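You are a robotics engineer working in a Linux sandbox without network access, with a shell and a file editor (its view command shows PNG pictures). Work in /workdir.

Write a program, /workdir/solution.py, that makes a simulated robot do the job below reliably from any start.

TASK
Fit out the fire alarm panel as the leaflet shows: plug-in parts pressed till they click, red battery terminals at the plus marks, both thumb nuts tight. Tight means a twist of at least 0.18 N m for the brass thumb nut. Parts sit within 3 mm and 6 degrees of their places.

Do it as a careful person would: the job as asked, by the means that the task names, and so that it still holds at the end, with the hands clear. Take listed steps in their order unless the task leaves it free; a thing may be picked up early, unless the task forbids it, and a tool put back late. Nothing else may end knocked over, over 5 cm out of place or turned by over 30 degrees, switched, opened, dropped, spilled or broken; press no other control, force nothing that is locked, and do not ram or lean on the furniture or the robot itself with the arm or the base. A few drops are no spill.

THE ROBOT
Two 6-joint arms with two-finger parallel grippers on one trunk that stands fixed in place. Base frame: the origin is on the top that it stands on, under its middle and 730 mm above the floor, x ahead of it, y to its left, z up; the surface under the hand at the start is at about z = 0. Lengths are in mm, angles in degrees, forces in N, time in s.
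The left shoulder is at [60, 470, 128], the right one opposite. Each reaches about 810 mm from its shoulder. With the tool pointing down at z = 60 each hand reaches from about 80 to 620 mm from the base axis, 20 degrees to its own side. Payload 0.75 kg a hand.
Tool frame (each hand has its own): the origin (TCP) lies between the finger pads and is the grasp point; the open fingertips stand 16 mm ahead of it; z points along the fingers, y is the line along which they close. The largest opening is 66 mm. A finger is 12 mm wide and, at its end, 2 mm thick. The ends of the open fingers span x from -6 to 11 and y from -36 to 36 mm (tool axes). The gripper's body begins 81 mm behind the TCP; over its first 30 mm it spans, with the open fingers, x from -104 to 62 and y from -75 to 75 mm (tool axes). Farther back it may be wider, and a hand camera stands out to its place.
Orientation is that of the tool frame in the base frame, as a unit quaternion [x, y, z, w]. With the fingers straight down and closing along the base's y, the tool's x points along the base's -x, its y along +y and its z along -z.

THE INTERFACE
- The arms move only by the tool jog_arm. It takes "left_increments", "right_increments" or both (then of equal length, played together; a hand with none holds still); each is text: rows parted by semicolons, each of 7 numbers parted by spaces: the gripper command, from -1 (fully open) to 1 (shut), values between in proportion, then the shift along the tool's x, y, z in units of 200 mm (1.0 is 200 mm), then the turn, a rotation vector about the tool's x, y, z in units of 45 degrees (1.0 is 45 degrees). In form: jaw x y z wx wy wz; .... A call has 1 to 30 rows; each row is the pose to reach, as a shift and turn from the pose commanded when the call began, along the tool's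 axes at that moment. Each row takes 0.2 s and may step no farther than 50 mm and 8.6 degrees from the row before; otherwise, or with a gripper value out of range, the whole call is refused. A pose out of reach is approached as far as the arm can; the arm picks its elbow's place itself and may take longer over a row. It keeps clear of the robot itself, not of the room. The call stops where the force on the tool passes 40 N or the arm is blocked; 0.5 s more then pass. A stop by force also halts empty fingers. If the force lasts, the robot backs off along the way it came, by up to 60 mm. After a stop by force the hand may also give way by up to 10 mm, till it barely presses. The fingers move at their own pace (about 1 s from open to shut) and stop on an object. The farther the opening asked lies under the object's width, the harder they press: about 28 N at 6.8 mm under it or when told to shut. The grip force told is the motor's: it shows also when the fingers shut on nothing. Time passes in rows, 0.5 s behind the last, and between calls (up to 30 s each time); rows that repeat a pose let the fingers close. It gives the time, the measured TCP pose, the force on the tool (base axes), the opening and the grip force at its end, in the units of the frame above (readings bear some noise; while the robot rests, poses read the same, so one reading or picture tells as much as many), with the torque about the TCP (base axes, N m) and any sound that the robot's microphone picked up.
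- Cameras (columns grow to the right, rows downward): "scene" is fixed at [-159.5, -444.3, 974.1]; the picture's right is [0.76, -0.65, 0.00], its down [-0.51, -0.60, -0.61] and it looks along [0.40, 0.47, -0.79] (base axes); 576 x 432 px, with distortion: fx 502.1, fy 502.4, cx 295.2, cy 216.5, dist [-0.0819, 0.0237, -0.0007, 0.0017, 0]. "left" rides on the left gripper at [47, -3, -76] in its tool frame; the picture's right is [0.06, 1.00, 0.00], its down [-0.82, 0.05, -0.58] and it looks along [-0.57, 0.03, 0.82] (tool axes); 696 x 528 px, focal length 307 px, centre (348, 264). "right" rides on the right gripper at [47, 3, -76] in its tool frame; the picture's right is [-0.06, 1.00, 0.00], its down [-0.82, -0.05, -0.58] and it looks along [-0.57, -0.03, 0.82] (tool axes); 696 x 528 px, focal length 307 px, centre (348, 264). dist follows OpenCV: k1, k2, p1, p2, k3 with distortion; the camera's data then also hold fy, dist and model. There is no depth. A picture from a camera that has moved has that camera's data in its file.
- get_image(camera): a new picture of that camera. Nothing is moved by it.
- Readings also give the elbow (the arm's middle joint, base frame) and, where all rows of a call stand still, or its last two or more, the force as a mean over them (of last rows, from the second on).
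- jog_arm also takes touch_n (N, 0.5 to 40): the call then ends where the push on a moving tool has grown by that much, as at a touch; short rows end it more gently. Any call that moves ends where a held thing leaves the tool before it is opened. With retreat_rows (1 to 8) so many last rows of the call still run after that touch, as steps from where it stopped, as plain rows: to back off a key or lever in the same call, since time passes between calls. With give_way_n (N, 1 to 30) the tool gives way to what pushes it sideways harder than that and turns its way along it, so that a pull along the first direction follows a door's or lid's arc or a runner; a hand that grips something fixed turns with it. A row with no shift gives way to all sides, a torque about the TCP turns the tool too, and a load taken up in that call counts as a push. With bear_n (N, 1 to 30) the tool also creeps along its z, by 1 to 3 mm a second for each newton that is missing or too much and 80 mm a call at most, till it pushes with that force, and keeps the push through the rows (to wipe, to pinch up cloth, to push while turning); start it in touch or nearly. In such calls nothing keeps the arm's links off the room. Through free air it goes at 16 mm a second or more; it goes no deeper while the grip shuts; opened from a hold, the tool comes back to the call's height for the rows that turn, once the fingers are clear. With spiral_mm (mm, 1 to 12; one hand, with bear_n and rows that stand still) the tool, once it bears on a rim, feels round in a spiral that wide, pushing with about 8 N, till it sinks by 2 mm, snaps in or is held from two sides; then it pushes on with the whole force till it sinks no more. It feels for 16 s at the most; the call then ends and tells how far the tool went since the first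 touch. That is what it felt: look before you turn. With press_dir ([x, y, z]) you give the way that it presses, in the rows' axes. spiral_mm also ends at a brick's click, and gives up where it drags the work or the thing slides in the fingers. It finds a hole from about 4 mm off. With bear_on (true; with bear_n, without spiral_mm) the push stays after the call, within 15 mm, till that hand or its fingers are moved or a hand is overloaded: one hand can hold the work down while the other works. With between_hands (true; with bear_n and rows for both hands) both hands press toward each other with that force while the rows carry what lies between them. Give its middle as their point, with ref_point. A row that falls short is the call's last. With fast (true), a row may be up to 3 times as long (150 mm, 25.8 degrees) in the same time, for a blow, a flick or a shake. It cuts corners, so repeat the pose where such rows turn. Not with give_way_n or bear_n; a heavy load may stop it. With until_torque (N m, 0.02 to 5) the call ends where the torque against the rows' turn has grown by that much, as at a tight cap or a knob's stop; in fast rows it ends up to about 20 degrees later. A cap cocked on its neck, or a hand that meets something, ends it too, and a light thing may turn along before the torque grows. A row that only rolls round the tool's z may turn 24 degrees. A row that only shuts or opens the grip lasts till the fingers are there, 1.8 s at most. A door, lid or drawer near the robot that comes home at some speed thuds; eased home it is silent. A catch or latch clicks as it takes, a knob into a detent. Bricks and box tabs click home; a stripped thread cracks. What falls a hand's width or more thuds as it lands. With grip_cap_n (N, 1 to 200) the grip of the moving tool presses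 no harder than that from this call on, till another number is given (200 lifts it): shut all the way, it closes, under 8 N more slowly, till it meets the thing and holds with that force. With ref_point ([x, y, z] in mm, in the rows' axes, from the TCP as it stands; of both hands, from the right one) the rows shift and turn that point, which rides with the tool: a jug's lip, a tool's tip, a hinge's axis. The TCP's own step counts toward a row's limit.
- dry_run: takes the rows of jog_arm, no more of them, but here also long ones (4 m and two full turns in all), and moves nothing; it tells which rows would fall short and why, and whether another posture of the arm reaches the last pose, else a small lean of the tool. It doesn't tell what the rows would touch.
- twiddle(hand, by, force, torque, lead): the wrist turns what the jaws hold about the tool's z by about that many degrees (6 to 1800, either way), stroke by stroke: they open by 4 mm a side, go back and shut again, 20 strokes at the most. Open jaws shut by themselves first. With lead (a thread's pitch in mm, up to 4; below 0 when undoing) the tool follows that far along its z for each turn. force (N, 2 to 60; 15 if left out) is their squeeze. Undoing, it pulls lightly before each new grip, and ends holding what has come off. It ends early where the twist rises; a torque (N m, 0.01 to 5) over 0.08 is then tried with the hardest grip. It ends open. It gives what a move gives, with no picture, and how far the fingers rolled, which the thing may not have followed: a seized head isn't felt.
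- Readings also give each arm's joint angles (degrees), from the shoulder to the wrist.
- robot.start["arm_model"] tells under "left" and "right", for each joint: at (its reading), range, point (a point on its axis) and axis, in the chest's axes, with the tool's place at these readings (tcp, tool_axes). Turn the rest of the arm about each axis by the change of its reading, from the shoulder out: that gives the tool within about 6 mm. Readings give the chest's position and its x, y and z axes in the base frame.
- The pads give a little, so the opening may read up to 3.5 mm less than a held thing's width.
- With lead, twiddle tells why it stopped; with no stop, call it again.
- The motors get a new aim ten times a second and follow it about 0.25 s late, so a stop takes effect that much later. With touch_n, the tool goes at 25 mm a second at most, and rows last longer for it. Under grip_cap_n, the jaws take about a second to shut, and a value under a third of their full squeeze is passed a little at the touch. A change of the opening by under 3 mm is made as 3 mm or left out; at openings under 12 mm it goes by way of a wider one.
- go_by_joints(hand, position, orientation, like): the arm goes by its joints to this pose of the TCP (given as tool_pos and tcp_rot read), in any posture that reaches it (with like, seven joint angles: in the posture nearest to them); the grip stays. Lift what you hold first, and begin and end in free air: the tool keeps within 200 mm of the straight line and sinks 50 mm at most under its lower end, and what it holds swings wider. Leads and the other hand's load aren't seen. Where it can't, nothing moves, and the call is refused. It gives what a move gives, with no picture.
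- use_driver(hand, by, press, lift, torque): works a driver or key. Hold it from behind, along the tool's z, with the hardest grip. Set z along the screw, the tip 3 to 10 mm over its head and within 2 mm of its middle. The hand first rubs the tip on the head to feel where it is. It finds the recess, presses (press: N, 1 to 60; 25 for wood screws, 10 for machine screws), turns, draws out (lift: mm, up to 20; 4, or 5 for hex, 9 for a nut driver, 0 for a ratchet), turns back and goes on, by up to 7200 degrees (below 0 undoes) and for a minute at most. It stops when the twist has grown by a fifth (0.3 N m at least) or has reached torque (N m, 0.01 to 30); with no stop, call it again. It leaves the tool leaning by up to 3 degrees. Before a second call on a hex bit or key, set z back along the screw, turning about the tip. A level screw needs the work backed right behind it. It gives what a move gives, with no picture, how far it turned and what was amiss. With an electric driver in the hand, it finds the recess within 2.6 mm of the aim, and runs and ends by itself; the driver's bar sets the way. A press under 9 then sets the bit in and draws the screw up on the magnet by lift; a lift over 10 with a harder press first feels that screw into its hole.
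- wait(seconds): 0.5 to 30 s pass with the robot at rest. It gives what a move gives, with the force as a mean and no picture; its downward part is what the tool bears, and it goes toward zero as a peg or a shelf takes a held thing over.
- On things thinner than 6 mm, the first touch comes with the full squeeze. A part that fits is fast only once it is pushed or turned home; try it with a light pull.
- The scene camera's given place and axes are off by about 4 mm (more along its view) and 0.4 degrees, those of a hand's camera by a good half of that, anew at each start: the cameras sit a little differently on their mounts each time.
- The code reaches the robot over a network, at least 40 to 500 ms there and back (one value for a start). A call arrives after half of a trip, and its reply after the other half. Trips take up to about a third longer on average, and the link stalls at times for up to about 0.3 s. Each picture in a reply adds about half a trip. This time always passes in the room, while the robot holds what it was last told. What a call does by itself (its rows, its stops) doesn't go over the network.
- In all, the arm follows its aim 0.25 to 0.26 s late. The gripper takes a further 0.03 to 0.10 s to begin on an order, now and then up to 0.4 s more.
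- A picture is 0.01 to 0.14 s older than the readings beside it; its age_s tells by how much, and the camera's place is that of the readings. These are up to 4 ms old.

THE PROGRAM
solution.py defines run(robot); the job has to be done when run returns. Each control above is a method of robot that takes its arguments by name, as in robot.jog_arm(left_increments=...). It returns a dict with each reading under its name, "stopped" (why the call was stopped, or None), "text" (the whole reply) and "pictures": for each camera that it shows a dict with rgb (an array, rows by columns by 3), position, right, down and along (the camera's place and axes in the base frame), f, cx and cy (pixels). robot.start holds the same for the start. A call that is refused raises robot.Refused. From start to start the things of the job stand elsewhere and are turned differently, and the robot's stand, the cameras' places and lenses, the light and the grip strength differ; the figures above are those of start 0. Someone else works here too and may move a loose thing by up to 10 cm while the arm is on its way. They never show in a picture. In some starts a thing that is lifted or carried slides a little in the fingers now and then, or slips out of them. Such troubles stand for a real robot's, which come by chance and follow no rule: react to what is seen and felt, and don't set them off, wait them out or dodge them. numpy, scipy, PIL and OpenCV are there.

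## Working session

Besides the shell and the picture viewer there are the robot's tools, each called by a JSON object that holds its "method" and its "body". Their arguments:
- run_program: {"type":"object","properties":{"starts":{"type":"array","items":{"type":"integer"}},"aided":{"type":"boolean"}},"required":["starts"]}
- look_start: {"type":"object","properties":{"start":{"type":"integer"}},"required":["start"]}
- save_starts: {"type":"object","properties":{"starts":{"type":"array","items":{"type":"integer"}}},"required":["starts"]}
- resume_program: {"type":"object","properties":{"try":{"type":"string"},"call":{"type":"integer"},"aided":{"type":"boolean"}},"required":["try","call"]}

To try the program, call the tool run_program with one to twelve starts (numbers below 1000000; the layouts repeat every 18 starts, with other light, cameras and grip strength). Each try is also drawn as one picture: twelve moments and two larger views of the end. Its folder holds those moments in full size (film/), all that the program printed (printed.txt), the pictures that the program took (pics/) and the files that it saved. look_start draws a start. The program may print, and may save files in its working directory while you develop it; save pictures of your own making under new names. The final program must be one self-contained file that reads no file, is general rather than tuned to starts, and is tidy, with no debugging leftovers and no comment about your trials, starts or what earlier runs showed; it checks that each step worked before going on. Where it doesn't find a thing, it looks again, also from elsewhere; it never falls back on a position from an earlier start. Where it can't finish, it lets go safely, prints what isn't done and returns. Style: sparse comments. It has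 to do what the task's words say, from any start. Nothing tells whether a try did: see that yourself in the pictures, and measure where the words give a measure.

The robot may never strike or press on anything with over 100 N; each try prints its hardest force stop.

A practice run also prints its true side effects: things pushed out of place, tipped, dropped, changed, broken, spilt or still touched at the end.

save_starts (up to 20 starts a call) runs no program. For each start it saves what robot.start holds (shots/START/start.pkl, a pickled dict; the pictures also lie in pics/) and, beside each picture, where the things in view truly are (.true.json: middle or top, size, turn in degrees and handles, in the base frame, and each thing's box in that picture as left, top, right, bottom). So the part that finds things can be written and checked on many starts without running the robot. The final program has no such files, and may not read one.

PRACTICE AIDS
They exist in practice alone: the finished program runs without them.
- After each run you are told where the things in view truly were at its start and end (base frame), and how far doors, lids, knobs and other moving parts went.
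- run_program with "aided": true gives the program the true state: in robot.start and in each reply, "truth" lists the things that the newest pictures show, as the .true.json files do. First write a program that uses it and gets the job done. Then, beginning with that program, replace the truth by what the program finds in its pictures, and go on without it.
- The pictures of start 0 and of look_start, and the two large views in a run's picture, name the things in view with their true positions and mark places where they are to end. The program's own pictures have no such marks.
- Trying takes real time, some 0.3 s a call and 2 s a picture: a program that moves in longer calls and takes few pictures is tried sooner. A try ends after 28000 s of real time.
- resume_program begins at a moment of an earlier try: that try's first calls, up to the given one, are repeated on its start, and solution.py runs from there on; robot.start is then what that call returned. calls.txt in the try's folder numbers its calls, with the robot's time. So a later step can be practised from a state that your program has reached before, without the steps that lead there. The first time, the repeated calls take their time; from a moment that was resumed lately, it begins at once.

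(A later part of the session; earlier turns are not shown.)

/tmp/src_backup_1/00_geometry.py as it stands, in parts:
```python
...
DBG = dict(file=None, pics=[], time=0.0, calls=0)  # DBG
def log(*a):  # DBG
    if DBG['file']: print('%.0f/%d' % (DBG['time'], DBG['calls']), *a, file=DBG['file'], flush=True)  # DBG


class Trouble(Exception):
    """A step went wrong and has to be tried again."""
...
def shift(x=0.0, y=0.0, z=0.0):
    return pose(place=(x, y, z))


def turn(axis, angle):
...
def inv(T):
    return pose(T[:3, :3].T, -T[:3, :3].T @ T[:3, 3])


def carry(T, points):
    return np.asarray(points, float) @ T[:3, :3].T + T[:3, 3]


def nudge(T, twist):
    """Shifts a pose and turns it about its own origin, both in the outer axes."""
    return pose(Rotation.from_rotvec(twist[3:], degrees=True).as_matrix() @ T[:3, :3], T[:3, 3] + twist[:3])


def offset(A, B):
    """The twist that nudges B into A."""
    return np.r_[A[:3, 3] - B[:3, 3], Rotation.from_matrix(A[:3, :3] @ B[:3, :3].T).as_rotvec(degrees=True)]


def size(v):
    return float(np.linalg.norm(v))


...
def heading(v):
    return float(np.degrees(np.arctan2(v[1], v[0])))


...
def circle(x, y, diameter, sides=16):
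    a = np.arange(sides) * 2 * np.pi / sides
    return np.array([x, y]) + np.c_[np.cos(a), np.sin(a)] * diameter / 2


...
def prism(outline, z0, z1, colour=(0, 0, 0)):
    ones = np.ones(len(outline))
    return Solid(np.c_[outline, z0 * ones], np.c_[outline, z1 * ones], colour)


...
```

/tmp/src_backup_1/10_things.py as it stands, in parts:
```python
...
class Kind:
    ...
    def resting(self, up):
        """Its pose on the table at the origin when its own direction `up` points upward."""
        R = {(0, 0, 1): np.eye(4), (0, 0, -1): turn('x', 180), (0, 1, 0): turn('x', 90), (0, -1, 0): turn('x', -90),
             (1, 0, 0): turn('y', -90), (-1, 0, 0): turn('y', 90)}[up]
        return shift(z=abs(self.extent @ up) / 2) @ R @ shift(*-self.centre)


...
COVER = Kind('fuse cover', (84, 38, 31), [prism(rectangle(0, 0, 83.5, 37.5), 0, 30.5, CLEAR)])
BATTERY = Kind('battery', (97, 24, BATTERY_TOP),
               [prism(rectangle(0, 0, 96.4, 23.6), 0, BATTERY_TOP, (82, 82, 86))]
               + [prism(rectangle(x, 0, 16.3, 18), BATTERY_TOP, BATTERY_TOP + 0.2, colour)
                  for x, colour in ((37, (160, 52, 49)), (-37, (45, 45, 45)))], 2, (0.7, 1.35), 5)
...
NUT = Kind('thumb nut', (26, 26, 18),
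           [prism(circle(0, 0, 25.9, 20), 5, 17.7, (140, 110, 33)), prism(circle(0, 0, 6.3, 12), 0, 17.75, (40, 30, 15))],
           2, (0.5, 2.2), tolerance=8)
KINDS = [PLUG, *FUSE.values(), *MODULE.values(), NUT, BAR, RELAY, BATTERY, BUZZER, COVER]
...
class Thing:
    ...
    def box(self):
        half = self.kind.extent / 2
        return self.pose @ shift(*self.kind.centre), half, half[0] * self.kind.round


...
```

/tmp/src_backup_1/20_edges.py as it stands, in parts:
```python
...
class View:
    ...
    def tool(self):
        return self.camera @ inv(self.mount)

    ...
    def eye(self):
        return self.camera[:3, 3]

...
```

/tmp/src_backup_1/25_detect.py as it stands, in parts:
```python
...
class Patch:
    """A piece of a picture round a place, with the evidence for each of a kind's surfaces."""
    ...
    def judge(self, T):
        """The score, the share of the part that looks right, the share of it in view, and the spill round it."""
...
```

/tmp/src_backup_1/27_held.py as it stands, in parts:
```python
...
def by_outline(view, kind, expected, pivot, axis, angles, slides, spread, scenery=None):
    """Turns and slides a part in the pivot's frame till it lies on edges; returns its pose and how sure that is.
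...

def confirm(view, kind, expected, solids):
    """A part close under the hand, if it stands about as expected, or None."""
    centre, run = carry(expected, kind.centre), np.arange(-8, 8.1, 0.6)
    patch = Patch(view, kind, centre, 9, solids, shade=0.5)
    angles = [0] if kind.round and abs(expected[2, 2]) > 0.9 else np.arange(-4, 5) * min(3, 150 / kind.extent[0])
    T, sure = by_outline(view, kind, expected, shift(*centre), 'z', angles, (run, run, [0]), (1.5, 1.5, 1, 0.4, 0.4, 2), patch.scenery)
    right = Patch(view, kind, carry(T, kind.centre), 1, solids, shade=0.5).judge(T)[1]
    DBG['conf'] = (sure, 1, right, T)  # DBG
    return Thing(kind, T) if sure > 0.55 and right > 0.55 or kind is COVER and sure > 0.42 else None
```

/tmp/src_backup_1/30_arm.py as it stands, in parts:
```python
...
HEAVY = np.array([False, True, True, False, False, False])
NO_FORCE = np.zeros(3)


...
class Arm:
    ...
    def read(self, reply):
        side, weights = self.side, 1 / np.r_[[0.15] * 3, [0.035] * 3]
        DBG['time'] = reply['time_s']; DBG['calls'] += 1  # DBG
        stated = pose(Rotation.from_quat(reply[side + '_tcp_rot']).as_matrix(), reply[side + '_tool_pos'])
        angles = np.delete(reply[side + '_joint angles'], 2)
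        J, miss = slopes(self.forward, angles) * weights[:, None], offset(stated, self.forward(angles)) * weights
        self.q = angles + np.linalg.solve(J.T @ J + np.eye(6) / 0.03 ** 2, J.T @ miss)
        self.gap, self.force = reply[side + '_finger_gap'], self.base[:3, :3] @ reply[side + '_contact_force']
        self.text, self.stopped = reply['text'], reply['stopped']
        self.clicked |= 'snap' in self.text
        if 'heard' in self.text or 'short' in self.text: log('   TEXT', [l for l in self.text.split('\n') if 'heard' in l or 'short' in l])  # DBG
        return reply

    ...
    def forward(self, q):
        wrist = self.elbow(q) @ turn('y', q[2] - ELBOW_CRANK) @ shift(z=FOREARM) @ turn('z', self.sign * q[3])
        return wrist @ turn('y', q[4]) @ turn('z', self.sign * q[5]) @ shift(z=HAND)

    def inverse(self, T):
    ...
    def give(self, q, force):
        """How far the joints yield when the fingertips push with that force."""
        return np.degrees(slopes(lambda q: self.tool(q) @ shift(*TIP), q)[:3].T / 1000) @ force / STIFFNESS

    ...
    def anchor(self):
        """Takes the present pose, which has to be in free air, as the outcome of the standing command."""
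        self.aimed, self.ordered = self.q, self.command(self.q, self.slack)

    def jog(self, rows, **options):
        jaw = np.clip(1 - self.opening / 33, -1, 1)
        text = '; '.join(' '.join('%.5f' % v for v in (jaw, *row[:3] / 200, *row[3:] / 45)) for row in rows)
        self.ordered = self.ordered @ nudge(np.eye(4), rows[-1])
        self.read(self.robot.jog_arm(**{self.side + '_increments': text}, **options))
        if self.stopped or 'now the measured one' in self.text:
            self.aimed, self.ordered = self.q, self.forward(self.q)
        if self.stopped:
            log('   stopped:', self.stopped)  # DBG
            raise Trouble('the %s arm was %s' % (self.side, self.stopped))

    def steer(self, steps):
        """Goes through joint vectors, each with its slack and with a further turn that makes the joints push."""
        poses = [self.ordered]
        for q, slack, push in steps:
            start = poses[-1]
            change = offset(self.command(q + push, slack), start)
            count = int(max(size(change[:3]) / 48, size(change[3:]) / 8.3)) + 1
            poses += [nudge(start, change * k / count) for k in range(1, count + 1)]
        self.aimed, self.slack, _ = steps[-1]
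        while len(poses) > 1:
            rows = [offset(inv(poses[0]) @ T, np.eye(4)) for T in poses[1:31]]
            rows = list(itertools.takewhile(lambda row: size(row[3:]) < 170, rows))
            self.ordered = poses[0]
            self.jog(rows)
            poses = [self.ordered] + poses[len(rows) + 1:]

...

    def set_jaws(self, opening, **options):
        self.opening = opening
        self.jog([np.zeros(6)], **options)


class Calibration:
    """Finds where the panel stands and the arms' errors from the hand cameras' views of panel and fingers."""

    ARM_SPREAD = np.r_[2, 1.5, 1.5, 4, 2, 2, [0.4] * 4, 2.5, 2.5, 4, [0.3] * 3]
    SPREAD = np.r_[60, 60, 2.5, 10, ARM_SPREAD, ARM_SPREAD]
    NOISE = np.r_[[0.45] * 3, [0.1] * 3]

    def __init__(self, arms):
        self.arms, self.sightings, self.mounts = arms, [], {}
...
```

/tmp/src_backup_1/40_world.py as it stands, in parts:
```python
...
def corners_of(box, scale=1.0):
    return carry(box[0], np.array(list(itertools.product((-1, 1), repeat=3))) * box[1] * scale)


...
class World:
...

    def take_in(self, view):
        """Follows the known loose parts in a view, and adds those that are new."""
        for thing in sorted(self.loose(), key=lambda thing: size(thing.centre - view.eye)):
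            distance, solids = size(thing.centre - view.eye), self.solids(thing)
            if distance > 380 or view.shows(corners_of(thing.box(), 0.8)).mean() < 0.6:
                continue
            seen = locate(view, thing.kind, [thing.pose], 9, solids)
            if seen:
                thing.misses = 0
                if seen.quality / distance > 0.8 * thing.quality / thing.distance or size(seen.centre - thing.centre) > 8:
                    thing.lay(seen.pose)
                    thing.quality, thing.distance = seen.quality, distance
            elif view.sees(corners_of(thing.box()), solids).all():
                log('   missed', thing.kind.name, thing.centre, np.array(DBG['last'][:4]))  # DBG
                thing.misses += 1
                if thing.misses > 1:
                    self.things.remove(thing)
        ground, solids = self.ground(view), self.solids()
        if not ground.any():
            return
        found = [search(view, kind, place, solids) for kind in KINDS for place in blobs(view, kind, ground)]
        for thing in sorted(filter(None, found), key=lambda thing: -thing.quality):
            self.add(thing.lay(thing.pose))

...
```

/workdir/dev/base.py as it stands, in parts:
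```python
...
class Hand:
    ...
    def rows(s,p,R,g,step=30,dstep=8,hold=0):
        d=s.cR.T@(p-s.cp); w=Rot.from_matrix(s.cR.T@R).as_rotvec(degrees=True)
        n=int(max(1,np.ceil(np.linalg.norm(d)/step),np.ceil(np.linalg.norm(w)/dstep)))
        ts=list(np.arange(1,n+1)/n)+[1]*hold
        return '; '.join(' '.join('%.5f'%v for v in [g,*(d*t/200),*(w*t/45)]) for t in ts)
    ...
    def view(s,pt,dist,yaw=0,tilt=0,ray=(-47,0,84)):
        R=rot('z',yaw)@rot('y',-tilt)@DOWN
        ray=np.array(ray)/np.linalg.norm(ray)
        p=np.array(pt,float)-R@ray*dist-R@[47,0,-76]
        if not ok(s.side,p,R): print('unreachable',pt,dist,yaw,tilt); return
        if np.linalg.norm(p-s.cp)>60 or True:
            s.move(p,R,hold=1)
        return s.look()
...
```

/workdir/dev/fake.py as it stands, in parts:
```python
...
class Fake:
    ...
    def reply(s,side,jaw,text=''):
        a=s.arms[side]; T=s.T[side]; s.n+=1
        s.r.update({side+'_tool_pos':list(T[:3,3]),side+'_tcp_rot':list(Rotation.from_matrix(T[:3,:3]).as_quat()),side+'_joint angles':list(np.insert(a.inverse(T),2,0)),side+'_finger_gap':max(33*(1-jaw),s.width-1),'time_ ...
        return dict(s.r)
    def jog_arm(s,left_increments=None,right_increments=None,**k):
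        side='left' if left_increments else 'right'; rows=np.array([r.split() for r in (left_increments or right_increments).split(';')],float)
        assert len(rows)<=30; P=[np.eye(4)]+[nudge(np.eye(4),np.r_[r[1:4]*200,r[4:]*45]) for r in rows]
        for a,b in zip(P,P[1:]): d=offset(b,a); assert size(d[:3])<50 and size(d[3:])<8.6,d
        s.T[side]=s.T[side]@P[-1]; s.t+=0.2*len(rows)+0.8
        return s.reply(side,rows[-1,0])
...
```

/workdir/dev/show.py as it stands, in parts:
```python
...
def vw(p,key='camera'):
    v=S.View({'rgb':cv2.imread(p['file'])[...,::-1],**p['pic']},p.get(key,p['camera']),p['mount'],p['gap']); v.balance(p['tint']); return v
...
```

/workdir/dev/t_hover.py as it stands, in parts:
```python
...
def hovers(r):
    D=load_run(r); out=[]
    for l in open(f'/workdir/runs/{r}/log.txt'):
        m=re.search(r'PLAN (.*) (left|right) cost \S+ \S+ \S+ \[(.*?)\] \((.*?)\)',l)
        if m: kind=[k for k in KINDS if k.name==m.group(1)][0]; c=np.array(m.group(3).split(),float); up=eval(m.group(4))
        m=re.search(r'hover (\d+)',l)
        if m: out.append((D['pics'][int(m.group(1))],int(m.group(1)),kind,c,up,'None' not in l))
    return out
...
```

```bash
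cd /workdir; python3 - <<'EOF'
import re
def sub(f,a,b,n=1):
    s=open(f).read(); assert s.count(a)>=1,(f,a); open(f,'w').write(s.replace(a,b) if n==0 else s.replace(a,b,n))
sub('src/10_things.py','''           [prism(circle(0, 0, 25.9, 20), 5, 17.7, (140, 110, 33)), prism(circle(0, 0, 6.3, 12), 0, 17.75, (40, 30, 15))],
           2, (0.5, 2.2), tolerance=8)''','''           [prism(circle(0, 0, 26.2, 20), 4.5, 17.7, (140, 110, 33)), prism(circle(0, 0, 6.6, 12), 0, 17.75, (40, 30, 15))],
           2, (0.5, 2.2), tolerance=8)''')
s=open('src/27_held.py').read()
s=s[:s.index('def confirm')]+'''def confirm(view, kind, expected, solids, slack=11):
    """A part close under the hand, if it stands about as expected, or None."""
    centre, run = carry(expected, kind.centre), np.arange(-slack, slack + 0.1, 0.65)
    scenery = view.scenery(solids, *view.box(corners_of(Thing(kind, expected).box()), 60))
    angles = [0] if kind.round and abs(expected[2, 2]) > 0.9 else np.arange(-4, 5) * min(3, 150 / kind.extent[0])
    T, sure = by_outline(view, kind, expected, shift(*centre), 'z', angles, (run, run, [0]), (1.5, 1.5, 1, 0.4, 0.4, 2), scenery)
    right = Patch(view, kind, carry(T, kind.centre), 1, solids, shade=0.5).judge(T)[1]
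    DBG['conf'] = (sure, 1, right, T)  # DBG
    if sure > 0.33 if kind is COVER else min(sure, right) > 0.55:
        return Thing(kind, T, sure * max(right, 0.55), size(centre - view.eye))
    return None
'''
open('src/27_held.py','w').write(s)
EOF
dev/build.sh dev/main_lab.py; export OMP_NUM_THREADS=1 OPENBLAS_NUM_THREADS=1
cat > dev/t_hover2.py <<'EOF'
import sys; sys.path.insert(0,'/workdir/dev')
from t_hover import *
for r in sys.argv[1:]:
    for p,i,kind,c,up,ok in hovers(r):
        v=vw(p); y=heading(v.tool[:3,1]); res=[]; t0=time.time()
        for a in (0,90,180,270):
            G=shift(*c[:2])@turn('z',y+a)@kind.resting(up); s=confirm(v,kind,G,[]); res.append((DBG['conf'][0]*DBG['conf'][2],DBG['conf'],G,s,a))
        t=(time.time()-t0)/4
        res.sort(key=lambda x:-x[0]); q,cf,G,s,a=res[0]
        rev=[x for x in res if (x[4]-a)%360==180][0]
        far=[]
        for d in circle(0,0,40,4): far.append(confirm(v,kind,shift(*d,0)@G,[]))
        flips=[]
        if up[2] and kind.foot or kind is NUT:
            F=shift(*c[:2])@turn('z',y+a)@kind.resting((0,0,-up[2])); confirm(v,kind,F,[]); flips=[DBG['conf'][0]*DBG['conf'][2]/q]
        print(r[4:],i,kind.name[:12],up,bool(s),np.array(cf[:3]),'rev %.2f'%(rev[0]/q) if not up[2] or kind is BATTERY else '','flip',np.array(flips),'FAR'*sum(map(bool,far)),[np.round(size(f.centre-carry(cf[3],kind.centre))) for f in far if f],'%.1fs'%t,flush=True)
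EOF
(python3 dev/t_hover2.py 012_start0 012_start1 012_start2 012_start9 012_start10 > /tmp/h1.txt &  python3 dev/t_hover2.py 012_start3 012_start4 012_start8 012_start11 012_start12 > /tmp/h2.txt; wait); cat /tmp/h1.txt /tmp/h2.txt | cut -c1-130
```

```text
start0 15 brown fuse (0, 1, 0) True [0.77 1.   0.98] rev 0.51 flip []  [] 0.2s
start0 17 brown fuse (0, 0, 1) True [0.91 1.   0.85]  flip [0.09]  [] 0.2s
start0 23 orange fuse (0, 1, 0) True [0.85 1.   0.94] rev 0.48 flip []  [] 0.2s
start0 25 orange fuse (0, 1, 0) True [0.66 1.   0.85] rev 0.71 flip []  [] 0.2s
start0 26 orange fuse (0, 1, 0) True [0.7  1.   0.86] rev 0.68 flip []  [] 0.2s
start0 28 orange fuse (0, 0, 1) True [0.96 1.   0.8 ]  flip [0.1]  [] 0.2s
start0 37 terminal plu (0, 1, 0) True [0.82 1.   0.96] rev 0.57 flip []  [] 0.3s
start0 39 terminal plu (0, 0, 1) True [0.76 1.   0.89]  flip [0.07]  [] 0.3s
start0 51 relay (0, 1, 0) True [0.8 1.  1. ] rev 0.70 flip []  [] 0.4s
start0 53 relay (0, 0, 1) True [0.9  1.   0.99]  flip [0.08]  [] 0.2s
start1 16 terminal plu (0, 1, 0) True [0.92 1.   0.95] rev 0.56 flip []  [] 0.3s
start1 18 terminal plu (0, 0, 1) True [0.86 1.   0.88]  flip [0.09]  [] 0.3s
start1 26 terminal plu (0, 1, 0) True [0.86 1.   0.95] rev 0.45 flip []  [] 0.2s
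start1 28 terminal plu (0, 0, 1) True [0.76 1.   0.86]  flip [0.05]  [] 0.3s
start1 31 terminal plu (0, 0, 1) True [0.78 1.   0.85]  flip [0.09]  [] 0.3s
start1 33 terminal plu (0, 0, 1) True [0.72 1.   0.86]  flip [0.1]  [] 0.3s
start1 35 terminal plu (0, 0, 1) True [0.77 1.   0.85]  flip [0.1]  [] 0.3s
start1 38 terminal plu (0, 0, 1) True [0.82 1.   0.86]  flip [0.1]  [] 0.3s
start1 40 terminal plu (0, 0, 1) True [0.72 1.   0.86]  flip [0.11]  [] 0.3s
start1 46 terminal plu (0, 0, 1) True [0.72 1.   0.86]  flip [0.1]  [] 0.3s
start1 48 terminal plu (0, 0, 1) True [0.78 1.   0.85]  flip [0.09]  [] 0.2s
start1 50 terminal plu (0, 0, 1) True [0.73 1.   0.85]  flip [0.09]  [] 0.2s
start1 51 brown fuse (0, 1, 0) True [0.85 1.   0.97] rev 0.21 flip []  [] 0.2s
start1 53 brown fuse (0, 1, 0) True [0.83 1.   0.97] rev 0.43 flip []  [] 0.2s
start1 55 brown fuse (0, 0, 1) True [0.92 1.   0.79]  flip [0.06]  [] 0.1s
start1 57 brown fuse (0, 1, 0) True [0.81 1.   0.98] rev 0.44 flip []  [] 0.2s
start1 59 brown fuse (0, 0, 1) True [0.95 1.   0.81]  flip [0.07]  [] 0.1s
start1 65 orange fuse (0, 1, 0) True [0.93 1.   0.95] rev 0.43 flip []  [] 0.2s
start1 67 orange fuse (0, 0, 1) True [0.96 1.   0.73]  flip [0.08]  [] 0.1s
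start2 17 brown fuse (0, 1, 0) True [0.59 1.   0.95] rev 0.68 flip []  [] 0.2s
start2 19 brown fuse (0, 0, 1) True [0.89 1.   0.85]  flip [0.08]  [] 0.1s
start2 28 orange fuse (0, 1, 0) True [0.73 1.   0.78] rev 0.53 flip []  [] 0.2s
start2 30 orange fuse (0, 0, 1) True [0.94 1.   0.82]  flip [0.1]  [] 0.2s
start2 40 purple fuse (0, 1, 0) True [0.78 1.   0.97] rev 0.40 flip []  [] 0.2s
start2 42 purple fuse (0, 0, 1) True [0.69 1.   0.78]  flip [0.11]  [] 0.1s
start2 49 buzzer (0, 1, 0) True [0.82 1.   0.92] rev 0.50 flip []  [] 0.2s
start2 51 buzzer (0, 1, 0) True [0.79 1.   0.97] rev 0.68 flip []  [] 0.2s
start2 53 buzzer (0, 0, 1) True [0.86 1.   0.92]  flip [0.5]  [] 0.0s
start2 61 relay (0, 1, 0) True [0.86 1.   0.94] rev 0.66 flip []  [] 0.3s
start2 63 relay (0, 1, 0) True [0.87 1.   0.98] rev 0.60 flip []  [] 0.3s
start2 65 relay (0, 0, 1) True [0.92 1.   0.93]  flip [0.06]  [] 0.2s
start9 18 fuse cover (0, 0, 1) True [0.62 1.   0.46]  flip []  [] 0.3s
start9 20 fuse cover (0, 0, 1) True [0.65 1.   0.58]  flip []  [] 0.3s
start9 22 fuse cover (0, 0, 1) True [0.71 1.   0.44]  flip []  [] 0.3s
start9 24 fuse cover (0, 0, 1) True [0.65 1.   0.45]  flip []  [] 0.3s
start9 26 fuse cover (0, 0, 1) True [0.64 1.   0.46]  flip []  [] 0.3s
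start9 28 fuse cover (0, 0, 1) True [0.64 1.   0.5 ]  flip []  [] 0.3s
start9 30 fuse cover (0, 0, 1) True [0.62 1.   0.53]  flip []  [] 0.3s
start9 32 fuse cover (0, 0, 1) True [0.67 1.   0.47]  flip []  [] 0.4s
start9 34 fuse cover (0, 0, 1) True [0.7  1.   0.53]  flip []  [] 0.3s
start9 36 fuse cover (0, 0, 1) True [0.68 1.   0.48]  flip []  [] 0.3s
start9 37 battery (0, 0, 1) True [0.91 1.   0.95] rev 0.77 flip []  [] 0.7s
start9 47 battery (0, 0, 1) True [0.94 1.   0.95] rev 0.76 flip []  [] 0.9s
start9 58 battery (0, 0, 1) True [0.91 1.   0.94] rev 0.77 flip []  [] 1.0s
start9 66 battery (0, 0, 1) True [0.89 1.   0.94] rev 0.76 flip []  [] 1.0s
start9 73 battery (0, 0, 1) True [0.85 1.   0.92] rev 0.74 flip []  [] 1.0s
start9 78 clamp bar (0, 0, 1) True [0.94 1.   0.94]  flip []  [] 0.7s
start9 81 thumb nut (0, 0, 1) True [0.78 1.   0.94]  flip [0.9]  [] 0.0s
start9 85 thumb nut (0, 0, 1) True [0.82 1.   0.93]  flip [0.83]  [] 0.1s
start9 91 thumb nut (0, 0, 1) True [0.82 1.   0.94]  flip [0.83]  [] 0.1s
start10 21 fuse cover (0, 0, 1) True [0.77 1.   0.74]  flip []  [] 0.4s
start10 23 fuse cover (0, 0, 1) True [0.78 1.   0.76]  flip [] FAR [np.float64(16.0)] 0.4s
start10 25 fuse cover (0, 0, 1) True [0.81 1.   0.75]  flip []  [] 0.4s
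start10 27 fuse cover (0, 0, 1) True [0.73 1.   0.78]  flip [] FAR [np.float64(17.0)] 0.4s
start10 29 fuse cover (0, 0, 1) True [0.51 1.   0.7 ]  flip []  [] 0.4s
start10 37 battery (0, 0, 1) True [0.91 1.   0.95] rev 0.73 flip []  [] 1.1s
start10 43 battery (0, 0, 1) True [0.94 1.   0.97] rev 0.76 flip []  [] 1.0s
start10 50 clamp bar (0, 0, 1) True [0.86 1.   0.94]  flip []  [] 0.7s
start10 53 thumb nut (0, 0, 1) True [0.81 1.   0.96]  flip [0.87]  [] 0.1s
start10 60 thumb nut (0, 0, -1) True [0.67 1.   0.92]  flip [1.31]  [] 0.1s
start10 61 thumb nut (0, 0, 1) True [0.85 1.   0.96]  flip [0.75]  [] 0.1s
start3 18 buzzer (0, 1, 0) True [0.77 1.   0.97] rev 0.67 flip []  [] 0.3s
start3 20 buzzer (0, 0, 1) True [0.91 1.   0.92]  flip [0.49]  [] 0.1s
start3 26 relay (0, 1, 0) True [0.76 1.   0.99] rev 0.73 flip []  [] 0.4s
start3 28 relay (0, 0, 1) True [0.85 1.   0.99]  flip [0.08]  [] 0.3s
start3 29 relay (0, 0, 1) True [0.84 1.   0.99]  flip [0.06]  [] 0.2s
start3 31 relay (0, 0, 1) True [0.91 1.   0.99]  flip [0.07]  [] 0.2s
start3 33 relay (0, 0, 1) True [0.91 1.   0.99]  flip [0.09]  [] 0.2s
start3 42 blue zone mo (0, 1, 0) True [0.9  1.   0.98] rev 0.61 flip []  [] 0.5s
start3 44 blue zone mo (0, 1, 0) True [0.87 1.   0.98] rev 0.70 flip []  [] 0.5s
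start3 46 blue zone mo (0, 0, 1) True [0.86 1.   0.79]  flip [0.1]  [] 0.3s
start3 57 blue zone mo (0, 0, 1) True [0.81 1.   0.77]  flip [0.15]  [] 0.2s
start3 66 blue zone mo (0, 0, 1) True [0.86 1.   0.78]  flip [0.1]  [] 0.3s
start3 74 blue zone mo (0, 0, 1) True [0.78 1.   0.78]  flip [0.14]  [] 0.3s
start4 13 relay (0, 1, 0) True [0.88 1.   0.99] rev 0.47 flip []  [] 0.3s
start4 15 relay (0, 1, 0) True [0.8  1.   0.68] rev 0.76 flip []  [] 0.3s
start4 17 relay (0, 0, 1) True [0.7  1.   0.99]  flip [0.08]  [] 0.3s
start4 19 relay (0, 0, 1) True [0.71 1.   0.99]  flip [0.08]  [] 0.3s
start4 21 relay (0, 0, 1) True [0.81 1.   0.99]  flip [0.06]  [] 0.3s
start4 23 relay (0, 0, 1) True [0.7  1.   0.99]  flip [0.06]  [] 0.3s
start4 25 relay (0, 0, 1) True [0.81 1.   0.99]  flip [0.07]  [] 0.3s
start4 33 relay (0, 1, 0) True [0.91 1.   1.  ] rev 0.44 flip []  [] 0.3s
start4 35 relay (0, 1, 0) True [0.79 1.   0.98] rev 0.74 flip []  [] 0.3s
start4 37 relay (0, 0, 1) True [0.81 1.   0.97]  flip [0.09]  [] 0.2s
start4 45 blue zone mo (0, 1, 0) True [0.93 1.   0.97] rev 0.51 flip []  [] 0.5s
start4 47 blue zone mo (0, 0, 1) True [0.9  1.   0.83]  flip [0.1]  [] 0.3s
start4 56 blue zone mo (0, 0, 1) True [0.92 1.   0.82]  flip [0.1]  [] 0.3s
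start4 63 green zone m (0, 1, 0) True [0.86 1.   0.99] rev 0.60 flip []  [] 0.3s
start4 65 green zone m (0, 0, 1) True [0.9  1.   0.79]  flip [0.06]  [] 0.3s
start4 75 green zone m (0, 0, 1) True [0.87 1.   0.81]  flip [0.07]  [] 0.2s
start4 84 green zone m (0, 0, 1) True [0.88 1.   0.79]  flip [0.06]  [] 0.2s
start8 27 orange fuse (0, 1, 0) False [0. 1. 0.] rev 0.25 flip []  [] 0.2s
start8 29 orange fuse (0, 1, 0) True [0.88 1.   0.91] rev 0.47 flip []  [] 0.2s
start8 31 orange fuse (0, 0, 1) True [0.84 1.   0.78]  flip [0.1]  [] 0.1s
start8 43 terminal plu (0, 1, 0) True [0.81 1.   0.92] rev 0.44 flip []  [] 0.2s
start8 45 terminal plu (0, 1, 0) True [0.86 1.   0.94] rev 0.52 flip []  [] 0.2s
start8 47 terminal plu (0, 0, 1) True [0.67 1.   0.87]  flip [0.1]  [] 0.2s
start8 49 terminal plu (0, 0, 1) True [0.78 1.   0.88]  flip [0.07]  [] 0.2s
start8 57 terminal plu (0, 0, 1) True [0.69 1.   0.87]  flip [0.1]  [] 0.2s
start8 64 buzzer (0, 1, 0) True [0.7  1.   0.97] rev 0.71 flip []  [] 0.2s
start8 66 buzzer (0, 0, 1) True [0.76 1.   0.94]  flip [0.34]  [] 0.0s
start8 73 relay (0, 1, 0) True [0.81 1.   0.97] rev 0.51 flip []  [] 0.4s
start8 75 relay (0, 1, 0) True [0.76 1.   0.99] rev 0.66 flip []  [] 0.4s
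start8 77 relay (0, 0, 1) True [0.8  1.   0.98]  flip [0.07]  [] 0.2s
start8 79 relay (0, 0, 1) True [0.87 1.   0.97]  flip [0.06]  [] 0.2s
start8 81 relay (0, 0, 1) True [0.86 1.   0.98]  flip [0.07]  [] 0.2s
start8 83 relay (0, 0, 1) True [0.91 1.   0.97]  flip [0.06]  [] 0.2s
start8 85 relay (0, 0, 1) True [0.83 1.   0.98]  flip [0.08]  [] 0.2s
start8 87 relay (0, 0, 1) True [0.86 1.   0.98]  flip [0.07]  [] 0.2s
start8 89 relay (0, 0, 1) True [0.86 1.   0.97]  flip [0.07]  [] 0.2s
start8 91 relay (0, 0, 1) True [0.85 1.   0.98]  flip [0.06]  [] 0.2s
start11 17 fuse cover (0, 0, 1) False [0.11 1.   0.03]  flip []  [] 0.3s
start11 19 fuse cover (0, 0, 1) True [0.78 1.   0.31]  flip []  [] 0.3s
start11 29 fuse cover (0, 0, 1) True [0.76 1.   0.33]  flip []  [] 0.3s
start11 31 fuse cover (0, 0, 1) True [0.7  1.   0.38]  flip []  [] 0.4s
start11 33 fuse cover (0, 0, 1) True [0.72 1.   0.37]  flip []  [] 0.4s
start11 35 fuse cover (0, 0, 1) True [0.71 1.   0.33]  flip []  [] 0.4s
start11 37 fuse cover (0, 0, 1) True [0.68 1.   0.53]  flip []  [] 0.3s
start11 40 fuse cover (0, 0, 1) True [0.68 1.   0.53]  flip []  [] 0.3s
start11 43 fuse cover (0, 0, 1) True [0.65 1.   0.47]  flip []  [] 0.3s
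start11 46 fuse cover (0, 0, 1) True [0.67 1.   0.52]  flip []  [] 0.3s
start11 47 battery (0, 0, 1) True [0.76 1.   0.9 ] rev 0.79 flip []  [] 0.8s
start11 56 battery (0, 0, 1) True [0.9  1.   0.93] rev 0.78 flip []  [] 0.8s
start11 64 clamp bar (0, 0, 1) True [0.9  1.   0.95]  flip []  [] 0.8s
start11 67 thumb nut (0, 0, 1) True [0.8  1.   0.93]  flip [0.83]  [] 0.1s
start11 72 thumb nut (0, 0, 1) True [0.83 1.   0.92]  flip [0.86]  [] 0.1s
start12 16 fuse cover (0, 0, 1) True [0.4  1.   0.59]  flip []  [] 0.4s
start12 18 fuse cover (0, 0, 1) True [0.45 1.   0.56]  flip []  [] 0.4s
start12 21 fuse cover (0, 0, 1) True [0.34 1.   0.47]  flip []  [] 0.4s
start12 24 fuse cover (0, 0, 1) True [0.46 1.   0.57]  flip []  [] 0.4s
start12 26 fuse cover (0, 0, 1) True [0.48 1.   0.54]  flip []  [] 0.5s
start12 28 fuse cover (0, 0, 1) True [0.5  1.   0.54]  flip []  [] 0.4s
start12 31 fuse cover (0, 0, 1) True [0.39 1.   0.58]  flip []  [] 0.4s
start12 34 fuse cover (0, 0, 1) True [0.5  1.   0.56]  flip []  [] 0.4s
start12 37 fuse cover (0, 0, 1) True [0.52 1.   0.59]  flip []  [] 0.5s
start12 41 fuse cover (0, 0, 1) True [0.37 1.   0.57]  flip []  [] 0.4s
start12 42 battery (0, 0, 1) True [0.83 1.   0.97] rev 0.74 flip []  [] 0.9s
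start12 50 battery (0, 0, 1) True [0.95 1.   0.97] rev 0.75 flip []  [] 0.8s
start12 60 battery (0, 0, 1) True [0.9  1.   0.96] rev 0.77 flip []  [] 0.8s
start12 66 clamp bar (0, 0, 1) True [0.9  1.   0.93]  flip []  [] 0.5s
start12 69 thumb nut (0, 0, 1) True [0.87 1.   0.94]  flip [0.81]  [] 0.0s
start12 75 thumb nut (0, 0, 1) True [0.88 1.   0.94]  flip [0.79]  [] 0.1s
```

```bash
cd /workdir; python3 - <<'EOF'
def sub(f,a,b,n=1):
    s=open(f).read(); assert s.count(a)>=1,(f,a); open(f,'w').write(s.replace(a,b) if n==0 else s.replace(a,b,n))
sub('src/27_held.py',"    if sure > 0.33 if kind is COVER else min(sure, right) > 0.55:\n",
"    if sure > 0.3 and right > 0.2 if kind is COVER else min(sure, right) > 0.52:\n")
s=open('src/27_held.py').read()
s+='''

def recognise(view, thing, solids):
    """The part close under the hand, as expected or turned end for end, or None."""
    about = shift(*thing.centre)
    rivals = [about @ turn('z', 180) @ inv(about) @ thing.pose] if thing.up[2] == 0 or thing.kind is BATTERY else \\
        [thing.pose @ shift(z=thing.kind.extent[2]) @ turn('x', 180)] if thing.kind.foot or thing.kind is NUT else []
    seen, *others = (confirm(view, thing.kind, T, solids) for T in (thing.pose, *rivals))
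    return next((other for other in others if other and (not seen or other.quality > 1.1 * seen.quality)), seen)
'''
open('src/27_held.py','w').write(s)
f='src/30_arm.py'
sub(f,"NO_FORCE = np.zeros(3)\n","STILL = np.zeros(6)\n")
sub(f,"""        self.text, self.stopped = reply['text'], reply['stopped']
""","""        self.twist = float(reply[side + '_ft_torque'] @ -stated[:3, 2])
        self.text, self.stopped = reply['text'], reply['stopped']
""")
s=open(f).read()
a=s.index("    def jog(self"); b=s.index("    def steer(self")
s=s[:a]+'''    def jog(self, rows, **options):
        jaw = np.clip(1 - self.opening / 33, -1, 1)
        text = '; '.join(' '.join('%.5f' % v for v in (jaw, *row[:3] / 200, *row[3:] / 45)) for row in rows)
        try:
            self.read(self.robot.jog_arm(**{self.side + '_increments': text}, **options))
        except self.robot.Refused as refusal:
            raise Trouble('a move of the %s arm was refused: %s' % (self.side, refusal))
        self.ordered = self.ordered @ nudge(np.eye(4), rows[-1])
        if self.stopped or 'now the measured one' in self.text:
            self.aimed, self.ordered = self.q, self.forward(self.q)
        if 'bear_n' in options or 'until_torque' in options: log('   TEXT', [l for l in self.text.split('\\n') if not l.startswith(('left_', 'right_', 'chest', 'time'))])  # DBG
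        if self.stopped and ('left the tool' in self.stopped or not {'bear_n', 'until_torque'} & set(options)):
            log('   stopped:', self.stopped)  # DBG
            raise Trouble('the %s arm was %s' % (self.side, self.stopped))

'''+s[b:]
a=s.index("    def set_jaws(self"); b=s.index("class Calibration")
s=s[:a]+'''    def push(self, force):
        """Pushes straight down with about this force, and not sideways."""
        before, start = self.ordered, self.inverse(self.ordered)
        change = self.give(self.q, self.force - [0, 0, force])
        count = int(max(abs(self.force[2] - force) / 3, size(offset(self.forward(start + change), before)[:3]) / 4)) + 1
        self.jog([offset(inv(before) @ self.forward(start + change * (k + 1) / count), np.eye(4)) for k in range(count)])
        self.aimed, self.slack = self.q, np.zeros(6)

    def ease(self):
        self.push(0)
        self.anchor()

    def bear(self, force, rows, **options):
        """Goes down till it bears on something, and keeps bearing through the rows."""
        self.jog(rows, bear_n=force, press_dir=[float(v) for v in -self.tool()[2, :3]], **options)
        self.aimed, self.slack, self.ordered = self.q, np.zeros(6), self.forward(self.q)

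    @property
    def roll(self):
        return self.sign * self.q[5]

    def rolling(self, angle, step=23.0):
        """Rows that turn the hand about its own axis till the wrist stands at that angle."""
        count = int(abs(angle - self.roll) / step) + 1
        return [np.r_[STILL[:5], (angle - self.roll) * (k + 1) / count] for k in range(count)]

    def set_jaws(self, opening, **options):
        self.opening = opening
        self.jog([STILL], **options)


'''+s[b:]
open(f,'w').write(s)

f='src/40_world.py'
sub(f,'''    def take_in(self, view):
        """Follows the known loose parts in a view, and adds those that are new."""''','''    def take_in(self, view, but=None):
        """Follows the known loose parts in a view, and adds those that are new."""''')
sub(f,"            if distance > 380 or view.shows","            if thing is but or distance > 380 or view.shows")
EOF
```

```text
(no output)
```

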